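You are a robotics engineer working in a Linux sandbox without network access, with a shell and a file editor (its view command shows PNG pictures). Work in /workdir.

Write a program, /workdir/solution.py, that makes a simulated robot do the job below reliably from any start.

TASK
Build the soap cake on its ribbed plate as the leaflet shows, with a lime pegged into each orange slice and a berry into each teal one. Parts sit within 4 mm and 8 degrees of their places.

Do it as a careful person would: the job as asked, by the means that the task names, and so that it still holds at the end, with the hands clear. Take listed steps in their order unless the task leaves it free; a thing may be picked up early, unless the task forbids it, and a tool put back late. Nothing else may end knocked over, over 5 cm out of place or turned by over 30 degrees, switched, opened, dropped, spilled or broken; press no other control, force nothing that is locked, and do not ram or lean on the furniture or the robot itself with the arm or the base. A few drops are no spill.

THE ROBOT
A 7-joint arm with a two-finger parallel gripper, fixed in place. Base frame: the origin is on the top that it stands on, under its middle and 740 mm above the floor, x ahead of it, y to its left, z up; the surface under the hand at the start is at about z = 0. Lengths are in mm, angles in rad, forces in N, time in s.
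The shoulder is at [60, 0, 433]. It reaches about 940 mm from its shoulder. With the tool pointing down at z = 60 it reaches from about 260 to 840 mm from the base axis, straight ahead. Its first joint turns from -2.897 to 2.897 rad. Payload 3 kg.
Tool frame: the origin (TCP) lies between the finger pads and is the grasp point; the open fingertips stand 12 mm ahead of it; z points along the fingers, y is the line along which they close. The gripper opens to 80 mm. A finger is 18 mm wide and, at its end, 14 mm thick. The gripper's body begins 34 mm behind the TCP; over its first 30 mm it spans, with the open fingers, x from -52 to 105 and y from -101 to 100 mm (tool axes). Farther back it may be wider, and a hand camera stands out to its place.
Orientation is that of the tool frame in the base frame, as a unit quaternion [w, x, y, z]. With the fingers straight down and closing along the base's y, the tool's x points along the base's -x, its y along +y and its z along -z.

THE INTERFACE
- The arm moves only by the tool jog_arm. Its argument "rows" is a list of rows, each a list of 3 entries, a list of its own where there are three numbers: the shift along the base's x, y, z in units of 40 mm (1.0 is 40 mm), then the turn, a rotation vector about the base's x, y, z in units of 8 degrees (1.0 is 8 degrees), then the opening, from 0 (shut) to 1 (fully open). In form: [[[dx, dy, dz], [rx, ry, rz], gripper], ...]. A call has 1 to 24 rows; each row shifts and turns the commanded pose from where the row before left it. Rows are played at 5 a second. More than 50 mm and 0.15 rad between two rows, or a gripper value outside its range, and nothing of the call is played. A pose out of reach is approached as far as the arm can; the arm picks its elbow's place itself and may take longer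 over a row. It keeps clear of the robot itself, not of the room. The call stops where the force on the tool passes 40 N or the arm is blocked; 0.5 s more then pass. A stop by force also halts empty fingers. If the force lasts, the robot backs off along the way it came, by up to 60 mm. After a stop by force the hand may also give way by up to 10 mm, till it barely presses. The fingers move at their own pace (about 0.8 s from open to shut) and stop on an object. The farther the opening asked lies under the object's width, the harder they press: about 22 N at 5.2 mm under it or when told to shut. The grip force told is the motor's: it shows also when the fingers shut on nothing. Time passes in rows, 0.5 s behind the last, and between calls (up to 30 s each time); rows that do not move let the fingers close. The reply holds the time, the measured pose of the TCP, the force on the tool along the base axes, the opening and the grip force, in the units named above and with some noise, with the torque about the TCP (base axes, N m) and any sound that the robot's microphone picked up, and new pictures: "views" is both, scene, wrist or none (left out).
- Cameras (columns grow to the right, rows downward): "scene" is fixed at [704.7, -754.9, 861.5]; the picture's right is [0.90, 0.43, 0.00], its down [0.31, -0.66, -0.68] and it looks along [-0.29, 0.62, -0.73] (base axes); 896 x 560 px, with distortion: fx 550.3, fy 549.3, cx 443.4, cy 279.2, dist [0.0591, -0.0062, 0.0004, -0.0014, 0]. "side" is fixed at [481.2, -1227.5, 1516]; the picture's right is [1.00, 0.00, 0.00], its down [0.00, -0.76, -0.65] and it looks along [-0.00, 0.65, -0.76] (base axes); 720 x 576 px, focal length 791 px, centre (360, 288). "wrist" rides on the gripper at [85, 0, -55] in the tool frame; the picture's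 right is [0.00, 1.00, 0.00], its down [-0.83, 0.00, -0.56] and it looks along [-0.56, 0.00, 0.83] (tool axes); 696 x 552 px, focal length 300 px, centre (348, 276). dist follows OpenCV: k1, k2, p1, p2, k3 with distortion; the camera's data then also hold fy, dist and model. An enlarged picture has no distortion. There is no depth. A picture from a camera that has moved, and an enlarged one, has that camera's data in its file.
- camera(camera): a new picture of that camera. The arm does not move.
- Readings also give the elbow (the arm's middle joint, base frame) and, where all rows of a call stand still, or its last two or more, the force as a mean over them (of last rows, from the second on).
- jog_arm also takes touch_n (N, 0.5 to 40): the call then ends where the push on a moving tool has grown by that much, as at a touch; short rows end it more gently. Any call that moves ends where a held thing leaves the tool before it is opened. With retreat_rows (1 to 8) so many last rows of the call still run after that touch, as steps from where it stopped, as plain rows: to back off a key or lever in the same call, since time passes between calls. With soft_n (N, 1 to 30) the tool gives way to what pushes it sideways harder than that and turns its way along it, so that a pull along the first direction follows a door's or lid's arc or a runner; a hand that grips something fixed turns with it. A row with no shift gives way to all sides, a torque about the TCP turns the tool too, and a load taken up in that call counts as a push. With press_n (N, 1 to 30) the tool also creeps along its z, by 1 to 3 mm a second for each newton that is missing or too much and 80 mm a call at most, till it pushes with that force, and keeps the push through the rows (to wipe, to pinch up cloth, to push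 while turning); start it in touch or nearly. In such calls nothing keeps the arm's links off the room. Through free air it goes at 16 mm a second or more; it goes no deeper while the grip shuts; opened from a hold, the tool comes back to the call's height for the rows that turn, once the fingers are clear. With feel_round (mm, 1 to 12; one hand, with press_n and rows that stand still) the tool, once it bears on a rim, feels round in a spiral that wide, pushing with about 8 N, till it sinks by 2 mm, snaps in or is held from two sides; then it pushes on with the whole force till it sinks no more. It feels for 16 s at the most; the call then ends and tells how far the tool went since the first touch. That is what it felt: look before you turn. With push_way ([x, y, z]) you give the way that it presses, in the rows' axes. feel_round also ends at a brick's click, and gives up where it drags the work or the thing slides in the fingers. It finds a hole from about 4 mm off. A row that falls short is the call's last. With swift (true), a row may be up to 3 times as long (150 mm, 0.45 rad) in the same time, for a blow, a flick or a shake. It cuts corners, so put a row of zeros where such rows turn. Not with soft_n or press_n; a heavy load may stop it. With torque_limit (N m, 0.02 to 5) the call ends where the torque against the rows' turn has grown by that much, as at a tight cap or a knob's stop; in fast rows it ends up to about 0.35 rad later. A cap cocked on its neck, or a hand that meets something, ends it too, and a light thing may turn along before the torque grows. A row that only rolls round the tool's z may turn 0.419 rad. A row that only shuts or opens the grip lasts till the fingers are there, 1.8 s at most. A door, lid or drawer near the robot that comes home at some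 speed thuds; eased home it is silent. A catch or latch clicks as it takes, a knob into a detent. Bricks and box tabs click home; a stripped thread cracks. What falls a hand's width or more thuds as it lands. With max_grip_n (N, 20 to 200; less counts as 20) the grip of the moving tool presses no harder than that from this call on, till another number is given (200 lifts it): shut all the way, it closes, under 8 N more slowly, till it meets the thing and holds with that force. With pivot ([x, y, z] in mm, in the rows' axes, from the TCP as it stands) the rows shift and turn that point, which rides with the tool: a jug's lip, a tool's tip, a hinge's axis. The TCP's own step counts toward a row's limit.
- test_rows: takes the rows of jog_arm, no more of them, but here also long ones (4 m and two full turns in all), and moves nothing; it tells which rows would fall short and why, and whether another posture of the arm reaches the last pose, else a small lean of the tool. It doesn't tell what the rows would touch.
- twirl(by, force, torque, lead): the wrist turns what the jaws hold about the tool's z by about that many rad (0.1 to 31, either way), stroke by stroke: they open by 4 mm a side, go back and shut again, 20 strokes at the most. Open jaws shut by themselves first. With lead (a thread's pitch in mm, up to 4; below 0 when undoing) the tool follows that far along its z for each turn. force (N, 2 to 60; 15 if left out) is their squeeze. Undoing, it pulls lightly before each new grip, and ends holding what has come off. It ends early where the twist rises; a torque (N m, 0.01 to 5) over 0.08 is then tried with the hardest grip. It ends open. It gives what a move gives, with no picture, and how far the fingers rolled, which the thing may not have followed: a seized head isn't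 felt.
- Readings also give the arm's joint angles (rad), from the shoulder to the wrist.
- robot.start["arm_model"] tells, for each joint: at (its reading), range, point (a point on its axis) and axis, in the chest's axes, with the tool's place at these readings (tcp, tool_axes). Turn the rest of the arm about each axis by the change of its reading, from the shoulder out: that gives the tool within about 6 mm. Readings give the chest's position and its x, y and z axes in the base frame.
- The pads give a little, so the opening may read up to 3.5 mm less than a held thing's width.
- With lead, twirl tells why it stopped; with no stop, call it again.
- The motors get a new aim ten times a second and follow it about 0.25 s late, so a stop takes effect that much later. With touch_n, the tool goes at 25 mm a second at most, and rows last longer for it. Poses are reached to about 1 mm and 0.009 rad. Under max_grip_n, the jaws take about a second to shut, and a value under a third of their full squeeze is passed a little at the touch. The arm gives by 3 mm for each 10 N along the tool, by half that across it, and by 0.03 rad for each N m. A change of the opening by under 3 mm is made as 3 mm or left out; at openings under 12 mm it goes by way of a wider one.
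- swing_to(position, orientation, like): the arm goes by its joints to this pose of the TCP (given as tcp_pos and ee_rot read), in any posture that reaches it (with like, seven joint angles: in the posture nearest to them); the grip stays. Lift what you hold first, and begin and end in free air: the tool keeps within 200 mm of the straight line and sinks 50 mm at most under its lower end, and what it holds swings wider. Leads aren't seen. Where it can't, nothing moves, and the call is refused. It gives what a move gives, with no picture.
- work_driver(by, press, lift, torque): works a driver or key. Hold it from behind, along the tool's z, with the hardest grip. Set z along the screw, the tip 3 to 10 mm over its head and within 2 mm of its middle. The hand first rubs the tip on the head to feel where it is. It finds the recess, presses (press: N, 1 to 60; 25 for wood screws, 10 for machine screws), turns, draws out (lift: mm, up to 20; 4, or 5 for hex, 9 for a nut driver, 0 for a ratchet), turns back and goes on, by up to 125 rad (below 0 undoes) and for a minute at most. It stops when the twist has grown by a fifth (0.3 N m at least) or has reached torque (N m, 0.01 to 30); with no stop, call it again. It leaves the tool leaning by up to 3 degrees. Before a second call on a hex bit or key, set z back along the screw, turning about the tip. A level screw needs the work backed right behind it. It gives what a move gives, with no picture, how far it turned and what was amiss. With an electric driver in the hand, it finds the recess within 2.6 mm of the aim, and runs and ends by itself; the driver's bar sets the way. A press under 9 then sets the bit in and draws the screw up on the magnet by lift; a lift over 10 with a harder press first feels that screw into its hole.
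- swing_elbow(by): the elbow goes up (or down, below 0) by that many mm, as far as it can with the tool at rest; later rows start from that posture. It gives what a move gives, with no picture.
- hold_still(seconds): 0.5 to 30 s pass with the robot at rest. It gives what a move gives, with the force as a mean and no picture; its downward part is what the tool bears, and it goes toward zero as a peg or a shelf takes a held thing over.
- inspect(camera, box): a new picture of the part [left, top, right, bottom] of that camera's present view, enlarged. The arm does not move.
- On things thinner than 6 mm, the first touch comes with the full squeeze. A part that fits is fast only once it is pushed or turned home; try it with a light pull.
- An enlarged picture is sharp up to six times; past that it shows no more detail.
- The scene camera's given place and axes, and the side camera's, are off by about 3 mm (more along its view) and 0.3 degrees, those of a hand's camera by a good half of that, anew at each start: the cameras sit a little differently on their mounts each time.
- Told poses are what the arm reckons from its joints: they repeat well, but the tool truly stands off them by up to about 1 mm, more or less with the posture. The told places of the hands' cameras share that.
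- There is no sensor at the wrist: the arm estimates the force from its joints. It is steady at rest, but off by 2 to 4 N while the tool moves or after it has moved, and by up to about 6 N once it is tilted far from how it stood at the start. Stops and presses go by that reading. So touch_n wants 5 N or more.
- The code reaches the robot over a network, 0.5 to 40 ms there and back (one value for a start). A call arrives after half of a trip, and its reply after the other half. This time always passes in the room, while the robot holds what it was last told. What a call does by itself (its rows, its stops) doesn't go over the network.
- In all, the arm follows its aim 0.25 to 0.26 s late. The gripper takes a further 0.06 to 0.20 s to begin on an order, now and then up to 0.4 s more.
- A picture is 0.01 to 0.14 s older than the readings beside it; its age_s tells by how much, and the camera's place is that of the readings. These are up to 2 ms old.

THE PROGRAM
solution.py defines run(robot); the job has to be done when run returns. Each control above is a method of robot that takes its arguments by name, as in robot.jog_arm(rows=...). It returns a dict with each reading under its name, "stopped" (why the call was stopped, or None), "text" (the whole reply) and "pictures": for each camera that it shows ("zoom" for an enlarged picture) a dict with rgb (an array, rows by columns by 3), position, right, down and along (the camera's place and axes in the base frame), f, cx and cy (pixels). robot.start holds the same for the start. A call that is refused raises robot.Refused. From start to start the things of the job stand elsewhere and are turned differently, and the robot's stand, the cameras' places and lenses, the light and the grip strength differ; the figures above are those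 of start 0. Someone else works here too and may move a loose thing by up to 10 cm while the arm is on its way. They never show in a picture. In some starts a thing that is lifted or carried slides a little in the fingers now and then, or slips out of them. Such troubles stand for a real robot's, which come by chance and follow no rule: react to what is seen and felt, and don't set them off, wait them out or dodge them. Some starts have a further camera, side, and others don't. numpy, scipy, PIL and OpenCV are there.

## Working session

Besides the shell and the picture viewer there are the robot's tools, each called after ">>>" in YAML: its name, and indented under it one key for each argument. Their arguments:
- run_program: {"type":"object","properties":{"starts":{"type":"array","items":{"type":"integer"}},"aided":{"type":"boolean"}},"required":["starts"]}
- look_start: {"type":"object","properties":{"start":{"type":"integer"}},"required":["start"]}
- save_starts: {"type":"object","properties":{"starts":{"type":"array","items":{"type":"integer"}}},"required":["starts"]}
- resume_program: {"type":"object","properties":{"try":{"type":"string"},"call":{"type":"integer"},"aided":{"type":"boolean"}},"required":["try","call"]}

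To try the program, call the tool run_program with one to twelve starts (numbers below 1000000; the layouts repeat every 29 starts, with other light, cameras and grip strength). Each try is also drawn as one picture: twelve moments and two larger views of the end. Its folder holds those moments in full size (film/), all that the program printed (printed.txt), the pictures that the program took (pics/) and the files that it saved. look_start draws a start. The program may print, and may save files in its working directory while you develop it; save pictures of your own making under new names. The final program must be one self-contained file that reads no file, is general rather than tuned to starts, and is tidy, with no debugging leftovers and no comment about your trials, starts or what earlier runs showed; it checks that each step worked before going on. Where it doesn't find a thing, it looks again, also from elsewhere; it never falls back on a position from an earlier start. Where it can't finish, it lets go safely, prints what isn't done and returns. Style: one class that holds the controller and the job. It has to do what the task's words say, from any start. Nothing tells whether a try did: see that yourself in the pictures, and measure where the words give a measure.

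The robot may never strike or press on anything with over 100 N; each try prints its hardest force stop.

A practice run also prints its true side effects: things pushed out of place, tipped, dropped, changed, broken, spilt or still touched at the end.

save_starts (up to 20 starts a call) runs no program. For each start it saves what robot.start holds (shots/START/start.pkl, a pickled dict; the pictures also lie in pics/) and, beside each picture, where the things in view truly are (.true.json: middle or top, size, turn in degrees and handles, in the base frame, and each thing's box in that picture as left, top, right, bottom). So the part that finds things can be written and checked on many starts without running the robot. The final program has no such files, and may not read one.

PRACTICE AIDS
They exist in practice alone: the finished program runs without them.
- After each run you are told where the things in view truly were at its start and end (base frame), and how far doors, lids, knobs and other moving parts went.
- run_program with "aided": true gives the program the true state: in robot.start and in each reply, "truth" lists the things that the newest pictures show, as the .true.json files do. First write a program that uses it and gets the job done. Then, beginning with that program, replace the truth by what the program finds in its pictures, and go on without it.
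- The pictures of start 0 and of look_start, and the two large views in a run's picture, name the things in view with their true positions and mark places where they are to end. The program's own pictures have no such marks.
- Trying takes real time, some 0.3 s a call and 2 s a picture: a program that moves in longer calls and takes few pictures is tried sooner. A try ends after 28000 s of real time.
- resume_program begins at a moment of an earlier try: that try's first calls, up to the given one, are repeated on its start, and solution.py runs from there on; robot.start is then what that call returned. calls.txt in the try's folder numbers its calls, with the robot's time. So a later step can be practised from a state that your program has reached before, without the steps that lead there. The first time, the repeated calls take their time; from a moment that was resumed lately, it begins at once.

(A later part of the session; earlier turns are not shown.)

```bash
cd /workdir && cat src/6_job.py src/9_run.py; cat tmp/sim.py tmp/dev_run.py
```

```text
    # ------------------------------------------------------------ choosing the next move

    def part_in(self, slot):
        return next((part for part in self.parts if sits_in(part, slot)), None)

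    def empty_slots(self):
        return sorted((slot for slot in self.slots if not self.part_in(slot)), key=lambda slot: RECIPE.index(slot.kind))

    def loose_parts(self):
        return besides(self.parts, [self.part_in(slot) for slot in self.slots])

    def maps(self, without=()):
        return Record(low=self.ground(without), high=self.airspace(), near=self.joints, failed=self.failed,
                      plate=self.plate)

    def cake_goals(self, maps, kind, pose):
        """Goals on the cake for a part that is due, the best kind first."""
        empty = self.empty_slots()
        vacant = [slot for slot in empty if is_vacant(maps.low, slot)]
        slots = [slot for slot in vacant if slot.kind == kind == empty[0].kind]
        if not slots:
            return
        poses = np.concatenate([variants(kind, slot.pose) for slot in slots])
        if kind not in TOPPINGS:
            yield from (make_goals(poses, drop) for drop in (0, 8))
            return
        floor = poses[:, 2, 3].min() + PEG_LENGTH
        yield make_goals(poses, 5, 0, floor)
        if kind != "lime" or pose[2, 3] > floor - 20 and tilt(pose) < 30 * DEG:
            yield make_goals(poses, PEG_DROP, PEG_GIVE, floor)
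            return
        # A lime that can only be held by its tips goes crosswise into a hole and is set right with a second grasp.
        for slots in (slots, [slot for slot in vacant if slot.kind == "berry"]):
            poses = np.reshape([slot.pose @ turn(Z, steps(24)) for slot in slots], (-1, 4, 4))
            yield make_goals(poses, PEG_DROP, PEG_GIVE, floor)

    def plan_onto_cake(self, part, maps):
        picks = (best_pick(maps, part.kind, part.pose, goals) for goals in self.cake_goals(maps, part.kind, part.pose))
        return next(filter(None, picks), None)

    def plan_regrasp(self, part, maps):
        """A pick that lays a part on the mat so that the next grasp can finish it, or at least more upright."""
        kind, spots = part.kind, free_spots(maps)
        for rest in RESTS[kind]:
            goals = resting_goals(kind, rest, spots)
            if tilt(rest) < tilt(part.pose) + 15 * DEG and best_pick(maps, kind, part.pose, goals):
                sequels = [self.plan_onto_cake(Record(kind=kind, pose=pose), maps) for pose in goals.poses[:16]]
                costs = np.array([sequel.cost if sequel else np.inf for sequel in sequels])
                goals.poses = goals.poses[:16][costs < costs.min() + 1.5]
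                pick = best_pick(maps, kind, part.pose, goals)
                if pick:
                    return pick
        lower = table_goals(maps, kind, tilt(part.pose) - 20 * DEG)
        return next(filter(None, (best_pick(maps, kind, part.pose, goals) for goals in lower)), None)

    def plan_set_aside(self, part, maps):
        """A pick that moves a part, lying as it does, to a free spot."""
        spots = free_spots(maps)
        spots = spots[length(spots - part.pose[:3, 3]) > 60]
        goals = resting_goals(part.kind, shift(-part.pose[:3, 3]) @ part.pose, spots)
        return best_pick(maps, part.kind, part.pose, goals)

    def plan_swivel(self, part, maps):
        """A sweep of the fingers that turns a standing lime on its peg to where it is easiest to take."""
        if part.kind != "lime" or tilt(part.pose) > 10 * DEG:
            return None
        options = []
        for angle in np.array([18, -18, 30, -30, 42, -42, 54, -54]) * DEG:
            swivel = best_swivel(maps, part.pose, angle)
            sequel = swivel and self.plan_set_aside(Record(kind=part.kind, pose=part.pose @ turn(Z, angle)), maps)
            if sequel:
                options.append((sequel.cost + 0.3 * swivel.cost, swivel))
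        return min(options, key=lambda option: option[0])[1] if options else None

    def in_the_way(self, part):
        """The loose or later parts that keep the hand from a part, or that part from its place."""
        settled = [other for other in besides(self.parts, self.loose_parts())
                   if RECIPE.index(other.kind) <= RECIPE.index(part.kind)]
        maps = self.maps(besides(self.parts, settled))
        pick = self.plan_onto_cake(part, maps) or self.plan_set_aside(part, maps) or self.plan_swivel(part, maps)
        if not pick:
            return []
        load, void = carry(pick.hold, CORNERS[part.kind]), blank_ground(part.pose[:3, 3], -1000)
        points = np.concatenate([carry(end.tool, hand_points(end.opening, np.r_[load, (load + load.mean(0)) / 2]))
                                 for end in (pick, pick.delivery) if end])
        return [other for other in besides(self.parts, settled + [part])
                if headroom(with_parts(void, [other]), points, 4) < FINGER_GAP]

    def attempts(self, due):
        """Planners with their parts: straight onto the cake, else for a regrasp, else to make room."""
        lying = [part for part in self.loose_parts() if part.kind in TOPPINGS and tilt(part.pose) > 60 * DEG]
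        for part in lying:
            if len(self.empty_slots()) > 15 and length((part.pose - self.plate)[:2, 3]) < CAKE_SHADOW:
                yield self.plan_set_aside, part
                yield from ((self.plan_set_aside, other) for other in self.in_the_way(part))
        for part in due:
            yield self.plan_onto_cake, part
            if not besides([part], lying):
                yield self.plan_regrasp, part
        yield from ((self.plan_regrasp, part) for part in besides(due, lying))
        yield from ((self.plan_set_aside, other) for part in due for other in self.in_the_way(part))
        yield from ((planner, part) for planner in (self.plan_set_aside, self.plan_swivel) for part in due)

    def next_pick(self):
        """The part to take next and how. Awkward parts go first, while there is a choice of places."""
        kind = self.empty_slots()[0].kind
        due = sorted((part for part in self.loose_parts() if part.kind == kind),
                     key=lambda part: (part.pose[2, 3] < 45, -round(tilt(part.pose), 1), -length(part.pose[:2, 3])))
        for planner, part in self.attempts(due):
            plan = planner(part, self.maps([part]))
            if plan:
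                return part, plan
        self.failed, self.parts = [], besides(self.parts, due)
        self.study([Record(kind=kind, place=middle(kind, part.pose), views=[]) for part in due])
        raise RuntimeError(f"no grasp for any {kind} part")

    # ------------------------------------------------------------ picking and placing

    def fit_closely(self, kind, pose, information, slack):
        """Fits a part to one enlarged view. Returns its pose and the fit's support."""
        view = self.zoom(middle(kind, pose), REACH[kind] + 18)
        return fit([view], kind, pose, information, slack) if view else (pose, 0.0)

    def check_reach(self, tool):
        if "would fall short" in self.robot.test_rows(rows=self.rows_to(tool, 40)[:24])["text"]:
            self.failed.append(tool)
            raise RuntimeError("the arm cannot go straight down here")

    def descend(self, tool, stages, way=Z):
        """Goes down to a pose in stages of (height over it, mm a row). Returns how far over it the hand ends."""
        for height, step in stages:
            if not self.glide(shift(way * height / way[2]) @ tool, step, touch_n=TOUCH_FORCE):
                break
        return self.tool[2, 3] - tool[2, 3]

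    def withdraw(self, way):
        self.glide(shift(way) @ self.tool, 12)

    def hover(self, plan):
        try:
            self.travel(plan.hover)
        except RuntimeError:
            if not self.reading["stopped"]:
                self.failed.append(plan.tool)
            raise

    def reach_for(self, part, plan):
        """Looks at a part from above and brings the open fingers down round it."""
        self.set_grip(plan.opening)
        self.hover(plan)
        self.rest()
        pose, support = self.fit_closely(part.kind, part.pose, trust([5, 5, 0.3, 0.3, 0.3, 10]), 6.0)
        if support < 0.4:
            self.forget(part)
            self.search(part.pose[:3, 3])
            raise RuntimeError(f"a {part.kind} part is not where it was")
        moved, part.pose = length(middle(part.kind, pose) - middle(part.kind, part.pose)), pose
        tool = pose @ np.linalg.inv(plan.hold)
        if moved > 3 or length(turn_between(tool, plan.tool)) > 8 * DEG and part.kind not in ROUND:
            raise RuntimeError(f"a {part.kind} part has shifted")
        self.check_reach(tool)
        self.forget(part)
        if self.descend(tool, ((35, 5), (6, 3), (0, 1.5)), plan.way) > 2.5:
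            self.give_up(part, plan)

    def give_up(self, part, plan):
        self.failed.append(plan.tool)
        self.set_grip(plan.opening)
        self.withdraw(plan.way)
        self.search(part.pose[:3, 3])
        raise RuntimeError(f"the fingers missed a {part.kind} part")

    def swivel(self, part, plan):
        """Turns a standing lime by closing the fingers part of the way, and looks how it stands then."""
        self.reach_for(part, plan)
        for opening in np.linspace(plan.opening, SWIVEL_GAP, int((plan.opening - SWIVEL_GAP) / 4)):
            self.set_grip(opening)
        self.set_grip(plan.opening)
        self.withdraw(plan.way)
        self.study([Record(kind=part.kind, place=middle(part.kind, part.pose), views=[])])

    def pick(self, part, plan):
        """Takes a part and lifts it."""
        self.reach_for(part, plan)
        self.set_grip(0)
        width = self.reading["width"]
        if abs(width + 1.5 - plan.width) > 4:
            self.give_up(part, plan)
        hold = np.linalg.inv(self.tool) @ part.pose
        hold[1, 3] = plan.hold[1, 3]
        self.load = Record(kind=part.kind, hold=hold, width=plan.width, gauge=width, tries=0,
                           goals=[Record(**{**vars(plan.goals), "drop": plan.goals.drop + 1.5})])
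        self.withdraw(plan.way)
        self.check_load()

    def check_load(self):
        """Measures how the load lies in the fingers, or searches for it if it has slipped out."""
        load = self.load
        self.rest()
        if abs(self.reading["width"] - load.gauge) > 1.5:
            self.rest(2.0)
        load.gauge = self.reading["width"]
        if load.gauge < EMPTY_WIDTH:
            self.load, place = None, self.tool[:3, 3]
            self.unsure |= length((self.tool - self.plate)[:2, 3]) < 180
            self.set_grip(80)
            self.search(place)
            raise RuntimeError(f"a {load.kind} part slipped out of the fingers")
        pose = self.tool @ load.hold
        view = self.zoom(middle(load.kind, pose), REACH[load.kind] + 18)
        if view:
            load.hold = np.linalg.inv(view.tool) @ fit_in_hand(view, load.kind, view.tool @ load.hold)

    def deliver(self):
        """Carries the load to where it was picked for or, failing that, to a free spot, and lets go of it there."""
        load, maps = self.load, self.maps()
        load.tries += 1
        options = chain(load.goals if load.tries < 4 else [], table_goals(maps, load.kind, np.pi))
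        plan = next(filter(None, (best_delivery(maps, load.kind, load.hold, load.width, goals) for goals in options)),
                    None)
        if plan is None:
            raise RuntimeError(f"no place to put a {load.kind} part")
        planned = load.hold
        try:
            self.hover(plan)
        finally:
            self.check_load()
        if distance_between(load.kind, planned, load.hold) > 4:
            raise RuntimeError(f"a {load.kind} part slid in the fingers")
        goal = plan.goal
        slot = min(self.slots, key=lambda slot: length((slot.pose - goal)[:3, 3]))
        slot = slot if length((slot.pose - goal)[:3, 3]) < 9 else None
        if slot and slot.base:
            self.measure_hole(slot, [view for view in [self.zoom(carry(slot.pose, Z * PEG_LENGTH), 25)] if view], 0.3)
            goal[:3, 3] = slot.pose[:3, 3]
        self.lower(goal, plan.raised, maps.low, NUDGES[load.kind in TOPPINGS] if slot else [(0, 0)])
        self.set_grip(plan.opening)
        self.load = None
        self.withdraw(Z * HOVER)
        self.rest()
        if slot:
            self.confirm(load.kind, goal)
        else:
            self.study([Record(kind=load.kind, place=middle(load.kind, goal), views=[])])

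    def lower(self, goal, raised, ground, nudges):
        """Sets the load gently into its seat; where it meets an edge, it is lifted and tried a little aside."""
        load = self.load
        entry = max(-headroom(ground, carry(goal, CORNERS[load.kind]), 4), raised)
        axes = goal if load.kind in SLICES else upright_axes(self.tool)
        self.check_reach(shift(Z * raised) @ goal @ np.linalg.inv(load.hold))
        for nudge in nudges:
            tool = shift(axes[:3, :2] @ nudge) @ goal @ np.linalg.inv(load.hold)
            stages = [(height, step) for height, step in ((entry + 9, 5), (entry + 3, 2))
                      if height < self.tool[2, 3] - tool[2, 3] + 1]
            short = self.descend(tool, stages + [(raised or -0.7, 1.5)])
            seated = short < (max(9.5, raised + 1.1) if load.kind in TOPPINGS else raised + 1.6)
            seated |= nudge is nudges[-1] and short < 5
            if seated and abs(self.reading["width"] - load.gauge) < 1.5:
                return
            self.withdraw(Z * 4)
            self.check_load()
        self.failed.append(tool)
        self.unsure = True
        self.withdraw(Z * HOVER)
        raise RuntimeError(f"a {load.kind} part does not go into its place")

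    # ------------------------------------------------------------ checking the work

    def confirm(self, kind, pose):
        """Looks whether the part that was let go is in its slot; if it is not, searches for it."""
        place = pose[:3, 3]
        if kind in HOLES:
            hole = carry(pose, HOLES[kind])
            seen = locate_hole([view for view in [self.zoom(hole, 30)] if view], hole, (3, 3, 0.1))
            pose = None if seen is None else shift(seen - hole) @ pose
        else:
            upright = shift(place) @ turn(Z, np.arctan2(pose[1, 0], pose[0, 0]))
            pose, support = self.fit_closely(kind, upright, trust([1, 1, 1, 2, 2, 10]), 4.0)
            pose = pose if support > 0.4 else None
        self.unsure |= pose is None or kind == "core" or len(self.empty_slots()) == 1
        if pose is None:
            self.search(place)
            raise RuntimeError(f"a {kind} part is not in its place")
        self.parts.append(Record(kind=kind, pose=pose))

    def measure_hole(self, slot, views, height_doubt):
        """Moves a topping's place, and the part under it, to the hole that the views show. False if they show none."""
        base = self.part_in(slot.base)
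        hole = carry(base.pose, HOLES[base.kind])
        seen = locate_hole(views, hole, (3, 3, height_doubt))
        if seen is not None:
            base.pose, slot.pose[:3, 3] = shift(seen - hole) @ base.pose, seen - Z * PEG_LENGTH
        return seen is not None

    def inspect(self):
        """Looks the cake over from three sides, measuring the open holes and the toppings."""
        centre, count = carry(self.plate, Z * (PLATE_FLOOR + SLICE_HEIGHT)), len(self.parts)
        views = [view for view in (self.zoom(centre, 95) for _ in self.tour(centre, 3, 220, (58, 72), 1.0)) if view]
        if len(views) < 2:
            raise RuntimeError("the cake cannot be looked over")
        self.unsure = False
        for part in self.parts:
            if part.kind in TOPPINGS and length((part.pose - self.plate)[:2, 3]) < 80:
                part.pose, support = fit(views, part.kind, part.pose, trust([3, 3, 3, 4, 4, 10]), 4.0)
                if support < 0.35:
                    self.forget(part)
        ground = self.ground()
        for slot in self.slots:
            if slot.base and self.part_in(slot.base) and is_vacant(ground, slot) and not self.measure_hole(slot, views, 1):
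                self.forget(self.part_in(slot.base))
        if len(self.parts) < count:
            self.search(centre)

    # ------------------------------------------------------------ the job

    def step(self):
        """Does the one thing that the state of the work calls for. True once the cake is complete."""
        if self.load:
            return self.deliver()
        if not self.slots:
            return self.survey()
        empty = self.empty_slots()
        due = empty[0].kind if empty else None
        lost = [kind for kind in RECIPE if self.missing(kind)]
        if self.unsure:
            return self.inspect()
        if lost and (self.searches == 0 or due in lost and all(part.kind != due for part in self.loose_parts())):
            places = carry(self.mat, [(0, 0, 0), (280, 0, 0), (-280, 0, 0), (0, 200, 0), (0, -200, 0)])
            self.search(places[self.searches % len(places)])
            if any(self.missing(kind) for kind in lost):
                raise RuntimeError(f"not found yet: {', '.join(filter(self.missing, RECIPE))}")
        elif empty:
            part, plan = self.next_pick()
            (self.pick if plan.delivery else self.swivel)(part, plan)
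        return not empty

    def let_go(self):
        """Puts a load down where that is safe, else straight below, and lifts the hand clear."""
        for _ in range(2):
            if self.load:
                self.load.goals = []
                with suppress(RuntimeError):
                    self.deliver()
        if self.load:
            self.glide(shift(-Z * self.tool[2, 3]) @ self.tool, 1.5, touch_n=TOUCH_FORCE)
            self.set_grip(self.reading["width"] + 12)
        self.withdraw(Z * HOVER)

    def build(self):
        """Works step by step until the cake is complete, or until many steps have brought it no further."""
        idle, fewest = 0, np.inf
        while idle < MOST_IDLE_STEPS:
            try:
                if self.step():
                    print("The cake is complete.")
                    return
            except (RuntimeError, ValueError, self.robot.Refused) as setback:
                print(f"Setback: {setback}.")
            idle += 1
            if self.slots and len(self.empty_slots()) < fewest:
                idle, fewest = 0, len(self.empty_slots())
        self.let_go()
        print("Not done:", ", ".join(slot.kind for slot in self.empty_slots()) or "the cake could not be checked")

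def run(robot):
    CakeBuilder(robot).build()
"""offline plan simulation from the first saved state of a layout (tmp/states/N.pkl -> path)"""
from st import *
import os,time,re
def first_state(s):
    fs=[f for f in glob.glob('/workdir/runs/*/dbg/*_state.pkl') if int(re.search(r'start(\d+)',f)[1])==s]
    best=None
    for run in sorted({f.split('/')[3][:3] for f in fs})[::-1]:
        n=min(int(os.path.basename(f)[:3]) for f in fs if f.split('/')[3][:3]==run); b=state(run,s,n)
        if best is None or len(b.parts)>len(best.parts): best=b
    h=best.furniture.height; old=np.abs(h-BOARD_TOP)<.2; h[old]=MAT_TOP; sg=np.sign(carry(np.linalg.inv(best.mat),best.plate[:3,3])[1]); paint(best.furniture,carry(best.mat@shift([-220.5*sg,31.7*sg,0]),slab((162,210),BOARD_TOP)))
    return best
def desc(T): return f"lean {180-np.degrees(tilt(T)):.0f} cam {np.degrees(np.arcsin(np.clip(T[2,0],-1,1))):.0f} sl {np.degrees(np.arcsin(T[2,1])):.0f}"
def simulate(s,b,thr=5):
    T0=time.time(); n=0; idle=0; b.study=lambda spots:None; b.failed=[]; rng=np.random.default_rng(s)
    while b.empty_slots() and idle<7:
        n+=1; t0=time.time(); k=b.empty_slots()[0].kind; due=[p for p in b.loose_parts() if p.kind==k]
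        if not due:
            sl=b.empty_slots()[0]; print('   missing',sl.kind); b.parts.append(Record(kind=sl.kind,pose=sl.pose)); continue
        try: part,pick=b.next_pick()
        except RuntimeError as e:
            print('   FAIL',e,[(middle(k,p.pose).round(),int(np.degrees(tilt(p.pose)))) for p in due],f'{time.time()-t0:.0f}s'); continue
        if not pick.delivery:
            y=pick.tool[:3,1]; x=part.pose[:3,0]; a=(np.arctan2(np.cross(x,y)[2],x@y)+np.pi/2)%np.pi-np.pi/2; a-=np.sign(a)*SWIVEL_PLAY
            print(f"   SWIVEL {middle(part.kind,part.pose).round()} by {np.degrees(a):.0f} open {pick.opening:.0f} [{desc(pick.tool)}] {time.time()-t0:.0f}s"); part.pose=part.pose@turn(Z,a); idle+=1; continue
        b.forget(part); d=pick.delivery; new=Record(kind=part.kind,pose=d.goal)
        oncake=length((d.goal-b.plate)[:2,3])<70
        if tilt(d.goal)>.01:
            r=min(RESTS[part.kind],key=lambda r:abs(tilt(r)-tilt(d.goal))); up=d.goal[2,:3]; cands=(r@turn(Z,steps(72 if part.kind in ROUND else 2)))[:,2,:3]; want=cands[(cands@up).argmax()]
            ax=np.cross(want,up); new.pose=d.goal@turn(unit(ax),np.arcsin(length(ax)))
            if not oncake: new.pose[2,3]+=MAT_TOP-carry(new.pose,CORNERS[part.kind])[:,2].min()
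        cake=any(sits_in(new,sl) for sl in b.slots); idle=0 if cake else idle+1
        if not oncake: new.pose=turned_in_place(part.kind,new.pose,Z*rng.normal()*.1)
        if pick.cost>thr or not cake or time.time()-t0>10:
            print(f"   {part.kind} {middle(part.kind,part.pose).round()} t{np.degrees(tilt(part.pose)):.0f} c{pick.cost:.1f} w{pick.width:.0f}/{pick.opening:.0f} [{desc(pick.tool)}] -> {'cake' if oncake else d.goal[:2,3].round()} t{np.degrees(tilt(d.goal)):.0f} [{desc(d.tool)}] up {d.raised:.1f} {time.time()-t0:.0f}s".replace('. ',' ').replace('.]',']').replace(' sl 0','').replace(' sl -0',''))
        b.parts.append(new); b.reading['joint angles']=d.hover
    print(s,'moves',n,'left',len(b.empty_slots()),round(time.time()-T0),'s',flush=True)
if __name__=='__main__':
    for s in map(int,sys.argv[1:]): simulate(s,first_state(s))
"""dev wrapper: runs cake.CakeBuilder with a log (log.txt), overlays (dbg/) and state pickles"""
import sys,os,time,pickle,traceback,builtins,importlib.util
import numpy as np
def make(robot,opts):
    src=open('/workdir/tmp/cake.py').read(); open('cake_used.py','w').write(src)
    import types; cake=types.ModuleType('cake'); exec(compile(src,'cake_used.py','exec'),cake.__dict__); sys.modules['cake']=cake
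    g=cake.__dict__; cv2=cake.cv2; R=cake.Record
    np.set_printoptions(precision=1,suppress=True,linewidth=250)
    os.makedirs('dbg',exist_ok=True); LOG=open('log.txt','w'); N=[0]; SET=[]; B=[]
    def log(*a):
        print(f"{B[0].reading['t']:6.0f}",*a,file=LOG,flush=True)
    def pr(*a):
        log('###',*a); SET.append(' '.join(map(str,a)))
    g['print']=pr
    def slim(v): return R(**{**vars(v),'masks':{},'outlines':{},'image':cv2.imencode('.jpg',v.image,[1,97,cv2.IMWRITE_JPEG_SAMPLING_FACTOR,cv2.IMWRITE_JPEG_SAMPLING_FACTOR_444])[1]})
    def save(tag,**d):
        N[0]+=1; pickle.dump(d,open(f'dbg/{N[0]:03d}_{tag}.pkl','wb')); return f'#{N[0]}'
    def desc(T): return f"{T[:3,3].round()} lean {180-np.degrees(cake.tilt(T)):.0f} cam {np.degrees(np.arcsin(np.clip(T[2,0],-1,1))):.0f} sl {np.degrees(np.arcsin(T[2,1])):.0f}"
    def pdesc(k,T): return f"{k} {cake.middle(k,T)} t{np.degrees(cake.tilt(T)):.0f} h{np.degrees(np.arctan2(T[1,0],T[0,0])):.0f}"
    of,oh,orec=cake.fit,cake.locate_hole,cake.recognise; inner=[0]
    def fit(views,kind,pose,info,slack=6.0):
        r=of(views,kind,pose,info,slack)
        if not inner[0]:
            who=sys._getframe(1).f_code.co_name; who=sys._getframe(2).f_code.co_name if who in('fit_closely','<genexpr>','<listcomp>') else who
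            A=views[0].tool[:3,:3] if who=='check_load' else np.eye(3)
            log('  fit',who,kind,save(who,views=[slim(v) for v in views],kind=kind,before=pose,after=r[0],info=info,slack=slack),'d',A.T@(cake.middle(kind,r[0])-cake.middle(kind,pose)),'r',A.T@np.degrees(cake.turn_between(pose,r[0])),f'sup {r[1]:.2f}')
        return r
    def rec(views,kind,place):
        inner[0]+=1
        try: r=orec(views,kind,place)
        finally: inner[0]-=1
        log('  rec',pdesc(kind,r[0]),f'sup {r[1]:.2f} n{len(views)}',save('rec',views=[slim(v) for v in views],kind=kind,place=place,before=r[0],after=r[0])); return r
    def hole(views,place,doubt):
        r=oh(views,place,doubt); log('  hole',sys._getframe(1).f_code.co_name,save('hole',views=[slim(v) for v in views],place=place,found=r),None if r is None else r-place); return r
    ohand=cake.fit_in_hand
    def hand(view,kind,pose):
        inner[0]+=1
        try: r=ohand(view,kind,pose); sup=of([view],kind,r,np.eye(6)*1e6,1.0)[1]
        finally: inner[0]-=1
        A=view.tool[:3,:3]
        log('  fit check_load',kind,save('hand',views=[slim(view)],kind=kind,before=pose,after=r),'d',A.T@(cake.middle(kind,r)-cake.middle(kind,pose)),'r',A.T@np.degrees(cake.turn_between(pose,r)),f'sup {sup:.2f}'); return r
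    g['fit'],g['locate_hole'],g['recognise'],g['fit_in_hand']=fit,hole,rec,hand
    class Dev(cake.CakeBuilder):
        def state(s): return dict(plate=s.plate,mat=s.mat,leaflet=s.leaflet,furniture=R(origin=s.furniture.origin,height=cv2.imencode('.png',np.round(s.furniture.height*10).astype(np.uint16))[1],grown={}),parts=s.parts,slots=s.slots,gains=s.gains,correction=s.correction,mount=s.mount,failed=s.failed,joints=s.joints)
        def survey(s):
            super().survey(); log('survey',len(s.parts),'plate',s.plate[:2,3],'corr',s.correction[:3,3],'gains',s.gains)
        def next_pick(s):
            tag=save('state',**s.state()); t=time.time(); part,p=super().next_pick()
            if not p.delivery: log('PICK SWIVEL',pdesc(part.kind,part.pose),f'open {p.opening:.0f}',desc(p.tool),f'az {np.degrees(np.arctan2(p.tool[1,1],p.tool[0,1])):.0f} cost {p.cost:.1f} {time.time()-t:.0f}s',tag,'call',CALLS[0]); return part,p
            log('PICK',pdesc(part.kind,part.pose),f"cost {p.cost:.1f} w{p.width:.0f}/{p.opening:.0f}",desc(p.tool),f'way {p.way[:2].round()}' if p.way[:2].any() else '','->',p.delivery.goal[:3,3].round(),f't{np.degrees(cake.tilt(p.delivery.goal)):.0f} l{180-np.degrees(cake.tilt(p.delivery.tool)):.0f} {time.time()-t:.0f}s',tag,'call',CALLS[0]); return part,p
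        def set_grip(s,o):
            super().set_grip(o)
            if o==0: log('  closed',s.reading['width'],s.reading['gripper_force'])
        def descend(s,tool,st,*a):
            r=super().descend(tool,st,*a); log('  descend',desc(tool) if sys._getframe(1).f_code.co_name!='reach_for' else '',f'to {st[-1][0]:.1f} short {r:.1f} err',(s.tool[:2,3]-tool[:2,3]),f"{np.degrees(cake.length(cake.turn_between(tool,s.tool))):.1f}deg F",np.array(s.reading['force']),'STOP' if s.reading['stopped'] else ''); return r
        def search(s,place):
            log('SEARCH',place.round(),{k:s.missing(k) for k in cake.RECIPE if s.missing(k)}); super().search(place)
        def inspect(s):
            log('INSPECT'); return super().inspect()
        def step(s):
            if sum('no grasp' in x for x in SET[-3:])==3 or opts.get('until') and opts['until'](s) or time.time()-T0>opts.get('limit',2700) and not s.load:
                if s.slots: log('CUT',save('state',**s.state()),len(s.empty_slots()))
                SET.append('CUT'); return True
            return super().step()
    CALLS=[0]; T0=time.time()
    class Rob:
        def __getattr__(s,n):
            a=getattr(robot,n)
            if n in('start','Refused'): return a
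            def f(**k):
                CALLS[0]+=1
                try: r=a(**k)
                except robot.Refused as e: log('  REFUSED',n,str(e)[:60],B[0].joints.round(2).tolist(),np.round(k.get('like',0),2).tolist()); raise
                if r.get('stopped') and not(n=='jog_arm' and k.get('touch_n') and 'touch' in r['stopped']): log('  stopped',n,r['stopped'][:200],r.get('force'))
                if n=='test_rows' and 'would fall short' in r['text']: log('  test_rows',r['text'][:300])
                return r
            return f
    b=Dev(Rob()); B.append(b); return b,cake,log,SET
def run(robot,**opts):
    t0=time.time(); b,cake,log,SET=make(robot,opts)
    try:
        if opts.get('prepare'): opts['prepare'](b,cake,log)
        b.build()
    except Exception:
        log(traceback.format_exc()); print(traceback.format_exc()[-400:])
    print(f"{time.time()-t0:.0f}s",len(SET)-1,'setbacks;','CUT' if 'CUT' in SET else SET[-1][:150] if SET else '')
```

```bash
cd /workdir/tmp && cat p8.py p11.py p12.py ed.py st.py lg.py
```

```text
from sim import *
CASES=[(2,445,-151),(2,160,-79),(4,224,-71),(6,207,-4),(11,451,-63),(12,179,-38),(19,471,-77),(21,167,-37),(21,245,61),(22,356,26),(22,214,6),(23,440,28),(27,182,-29),(16,175,-40),(13,180,6)]
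def case(s,x,y,built=True):
    b=first_state(s); b.failed=[]
    if built:
        for sl in b.slots:
            if not sl.base:
                c=[p for p in b.loose_parts() if p.kind==sl.kind]
                if c: c[0].pose=sl.pose
    return b,min(b.known('lime'),key=lambda p:length(middle('lime',p.pose)[:2]-(x,y)))
if __name__=='__main__':
    ims=[]
    for s,x,y in CASES:
        b,part=case(s,x,y); c=middle('lime',part.pose); g=b.ground(); paint(g,lattice(*STAND_BOXES[0])); i,j=(c[:2]-g.origin).astype(int)
        im=cv2.applyColorMap(np.clip(g.height[i-90:i+90,j-90:j+90]*5,0,255).astype(np.uint8),cv2.COLORMAP_TURBO)[::-1,::-1,::-1]
        im=cv2.resize(im,(270,270),interpolation=0); cv2.putText(im,f'{s} {c[0]:.0f},{c[1]:.0f} t{np.degrees(tilt(part.pose)):.0f}',(3,16),0,0.55,(255,255,255),2); ims.append(np.pad(im,((2,2),(2,2),(0,0))))
    sheet(ims,5)
from p9 import *
for ci in map(int,sys.argv[1:]):
    s,x,y=CASES[ci]; b,part=case(s,x,y); maps=b.maps(b.loose_parts()); P=part.pose; ax=(np.degrees(np.arctan2(P[1,1],P[0,1]))+90)%180-90
    print('==',s,middle('lime',P),'axis',ax.round())
    out=[]
    for a in range(-60,70,10):
        p=b.plan_set_aside(Record(kind='lime',pose=P@turn(Z,(a-ax)*DEG)),maps); out.append(f'{a}:'+(f'{p.cost:.1f}/{180-np.degrees(tilt(p.tool)):.0f}' if p else '-'))
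    print('  pick',' '.join(out)); out=[]
    for a in (-66,-54,-42,-30,-18,-5,5,18,30,42,54,66):
        p=best_swivel(maps,P,a*DEG); out.append(f'{a}:'+(f'{p.cost:.1f}/{180-np.degrees(tilt(p.tool)):.0f}' if p else '-'))
    print('  swiv',' '.join(out))
from p9 import *
import collections
def why(maps,tool,width,load):
    if not np.isfinite(rough_costs(maps,tool[None],np.array([width]),0)[0]): return 'rough'
    if approach(maps,tool,width,load,free=True): return 'OK'
    if hand_room(maps.low,tool,np.array([width,width+6]),1).min()<0: return 'room'
    if anyposture(maps.low,tool)[0]<0: return 'noposture'
    if best_posture(maps.low,tool,maps.near) is None: return 'missedposture'
    w=[]; o=cake.ways_out; cake.ways_out=lambda *a:(w.extend(o(*a)),w)[1]; approach(maps,tool,width,load,free=True); cake.ways_out=o
    if not w: return 'way'
    j=best_posture(maps.low,tool,maps.near); H=[best_posture(maps.high,shift(x)@tool,j,3.) for x in w]
    return 'hover '+' '.join(f'{length(x[:2])/x[2]:.1f}:'+('-' if h is None else f'{np.abs(h-j).max():.1f}') for x,h in zip(w,H))
def diagnose(b,part,table=None,n=400):
    k=part.kind; maps=b.maps(b.loose_parts()); holds,widths,costs=table or GRASPS[k]; tools=part.pose@np.linalg.inv(holds); sel=np.flatnonzero(np.isfinite(lean_cost(tools)))
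    M=np.concatenate([margins(maps,tools[q],widths[q]) for q in np.array_split(sel,len(sel)//500+1)]); good=np.flatnonzero(M.min(1)>=0); C=collections.defaultdict(list)
    for i in good[::max(1,len(good)//n)]: j=sel[i]; C[why(maps,tools[j],widths[j],carry(holds[j],CORNERS[k]))].append((j,i))
    print(k,middle(k,part.pose).round(),len(good))
    for w,L in C.items():
        j,i=max(L,key=lambda ji:anyposture(maps.low,tools[ji[0]])[0]); r,q=anyposture(maps.low,tools[j]); print('  ',w,len(L),desc(tools[j]),f'w{widths[j]:.0f}',M[i].round(1),f'arm {r:.0f}',None if q is None else q.round(1))
    o=np.argsort(-M.min(1))[:4000:8]; best=max(o,key=lambda i:min(M[i].min(),anyposture(maps.low,tools[sel[i]])[0]) if M[i].min()>-6 else -99); print('   best',M[best].round(1),round(anyposture(maps.low,tools[sel[best]])[0]),desc(tools[sel[best]]),f'w{widths[sel[best]]:.0f}')
if __name__=='__main__':
    b,part=case(27,182,-29); berry=min(b.known('berry'),key=lambda p:length(p.pose[:2,3]-(200,45)))
    for b,p in ((b,part),(b,berry),case(21,167,-37),case(16,195,-40)):
        diagnose(b,p); r=b.plan_set_aside(p,b.maps(b.loose_parts())); print('   aside',r and (round(r.cost,1),desc(r.tool),r.way))
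def sub(f,a,b,n=1):
    p='/workdir/src/'+f; s=open(p).read()
    assert s.count(a)>=1,(f,a[:60]); assert n==0 or s.count(a)==n,(f,s.count(a),a[:60])
    open(p,'w').write(s.replace(a,b))
def between(f,a,z,b):
    """replace from the start of a up to (not including) z"""
    p='/workdir/src/'+f; s=open(p).read(); i=s.index(a); j=s.index(z,i+1) if z else len(s)
    open(p,'w').write(s[:i]+b+s[j:])
"""load a saved state into an offline CakeBuilder"""
import sys,pickle,glob,numpy as np,cv2
sys.path.insert(0,'/workdir/tmp')
import cake
from cake import *
np.set_printoptions(precision=2,suppress=True,linewidth=200)
def state(run,s,n):
    d=pickle.load(open(glob.glob(f'/workdir/runs/{run}_start{s}/dbg/{n:03d}_*.pkl')[0],'rb'))
    b=CakeBuilder.__new__(CakeBuilder); j=d.pop('joints'); b.__dict__.update(d)
    b.furniture.height=(cv2.imdecode(b.furniture.height,-1)/10).astype(np.float32)
    T=arm_frames(j)[2]; x,y,z,w=Rotation.from_matrix(T[:3,:3]).as_quat()
    b.reading={'joint angles':j,'tcp_pos':T[:3,3],'ee_rot':[w,x,y,z],'width':80.0}; b.load=None
    return b
def item(run,s,n):
    d=pickle.load(open(glob.glob(f'/workdir/runs/{run}_start{s}/dbg/{n:03d}_*.pkl')[0],'rb'))
    for v in d['views']: v.image=cv2.imdecode(v.image,1)
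    return Record(**d)
def draw(v,kind,poses,cols=((255,0,255),(0,255,0),(0,200,255)),w=520):
    im=v.image.copy()
    for p in outline(v,kind)[0].astype(int): im[p[1],p[0]]=(255,255,255)
    for T,c in zip(poses,cols):
        for piece in SHAPES[kind]:
            px=project(v,carry(T,piece))[0]; cv2.polylines(im,[(cv2.convexHull(px.astype(np.float32))*16).astype(np.int32)],True,c,1,cv2.LINE_AA,4)
    return cv2.resize(im,(w,int(w*im.shape[0]/im.shape[1])),interpolation=cv2.INTER_AREA)
def sheet(ims,cols,name='/workdir/tmp/m0.png'):
    h=max(i.shape[0] for i in ims); w=max(i.shape[1] for i in ims); rows=(len(ims)+cols-1)//cols; S=np.zeros((rows*h,cols*w,3),np.uint8)
    for k,i in enumerate(ims): S[k//cols*h:k//cols*h+i.shape[0],k%cols*w:k%cols*w+i.shape[1]]=i
    cv2.imwrite(name,S[...,::-1])
def show(items,cols=3,w=460):
    ims=[]
    for run,s,n in items:
        d=item(run,s,n)
        for v in d.views:
            if hasattr(d,'kind'): im=draw(v,d.kind,[d.before,d.after],w=w)
            else:
                im=v.image.copy(); cv2.polylines(im,[project(v,d.place+ring(3.7,0,24))[0].astype(np.int32)],True,(255,0,255)); im=cv2.resize(im,(w,int(w*im.shape[0]/im.shape[1])))
            cv2.putText(im,f'{s}#{n}',(5,18),0,0.6,(255,255,0),2); ims.append(im)
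    sheet(ims,cols)
if __name__=='__main__':
    run=sys.argv[1]; show([(run,*map(int,a.split('#'))) for a in sys.argv[2:]])
"""compact view of run logs: only anomalies. usage: lg.py RUN [starts...] [-a t0 t1]"""
import sys,glob,re
import numpy as np
def nums(s): return [float(x) for x in re.findall(r'-?\d+\.?\d*',s)]
def show(f):
    L=open(f).read().split('\n'); out=[]; lastpick=None; seen=False; prev=None; rep=0
    for l in L:
        b=l[7:]; flag=False
        if b.startswith('survey'): seen=True; flag=int(b.split()[1])!=18
        elif b.startswith('PICK'):
            lastpick=re.sub(r' +',' ',l); c=float(re.search(r'cost (\S+)',b)[1]); continue
        elif b.startswith('  fit'):
            m=re.search(r'fit (\S+) (\S+) #\d+ d \[(.*?)\] r \[(.*?)\] sup (\S+)',b); d=np.array(nums(m[3])); r=np.array(nums(m[4])); s=float(m[5])
            if m[2] in('core','berry','cream'): r=r[:2]
            flag=np.linalg.norm(d)>2 or np.linalg.norm(r)>4 or s<(0.45 if m[1]=='check_load' else 0.65)
        elif b.startswith('  hole'):
            flag='None' in b or np.linalg.norm(nums(b.split('[')[1]))>2
        elif b.startswith('  descend'):
            m=re.search(r'to (\S+) short (\S+)',b); flag=float(m[2])-float(m[1])>2.2
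        elif b.startswith('  rec'): flag=seen or float(re.search(r'sup (\S+)',b)[1])<0.6
        elif b.startswith('  closed'): flag=False
        elif b.startswith('  stopped'): flag='changed by as much' not in b
        elif b.startswith('INSPECT'): flag=False
        else: flag=bool(l.strip())
        if flag:
            key=re.sub(r'[-\d. ]+','',l)
            if key==prev:
                rep+=1
                if rep>1: lastpick=None; continue
            else:
                if rep>1: out.append(f'       (x{rep-1} more)')
                rep=0
            prev=key
            if lastpick: out.append(lastpick[:150]); lastpick=None
            out.append('  '+re.sub(r' +',' ',l)[:170])
    print('==',f.split('/')[-2]); print('\n'.join(out[:MAX]))
    if len(out)>MAX: print('...',len(out)-MAX,'more; last:',out[-1])
a=sys.argv[1:]; MAX=45
if '-m' in a: i=a.index('-m'); MAX=int(a[i+1]); del a[i:i+2]
if '-a' in a:
    i=a.index('-a'); t0,t1=float(a[i+1]),float(a[i+2])
    for l in open(f'/workdir/runs/{a[0]}_start{a[1]}/log.txt'):
        try: t=float(l[:6])
        except: t=t0
        if t0<=t<=t1 and 'changed by as much' not in l: print(re.sub(r' +',' ',l.rstrip())[:170])
else:
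    for f in ([f'/workdir/runs/{a[0]}_start{s}/log.txt' for s in a[1:]] or sorted(glob.glob(f'/workdir/runs/{a[0]}_start*/log.txt'))): show(f)
```

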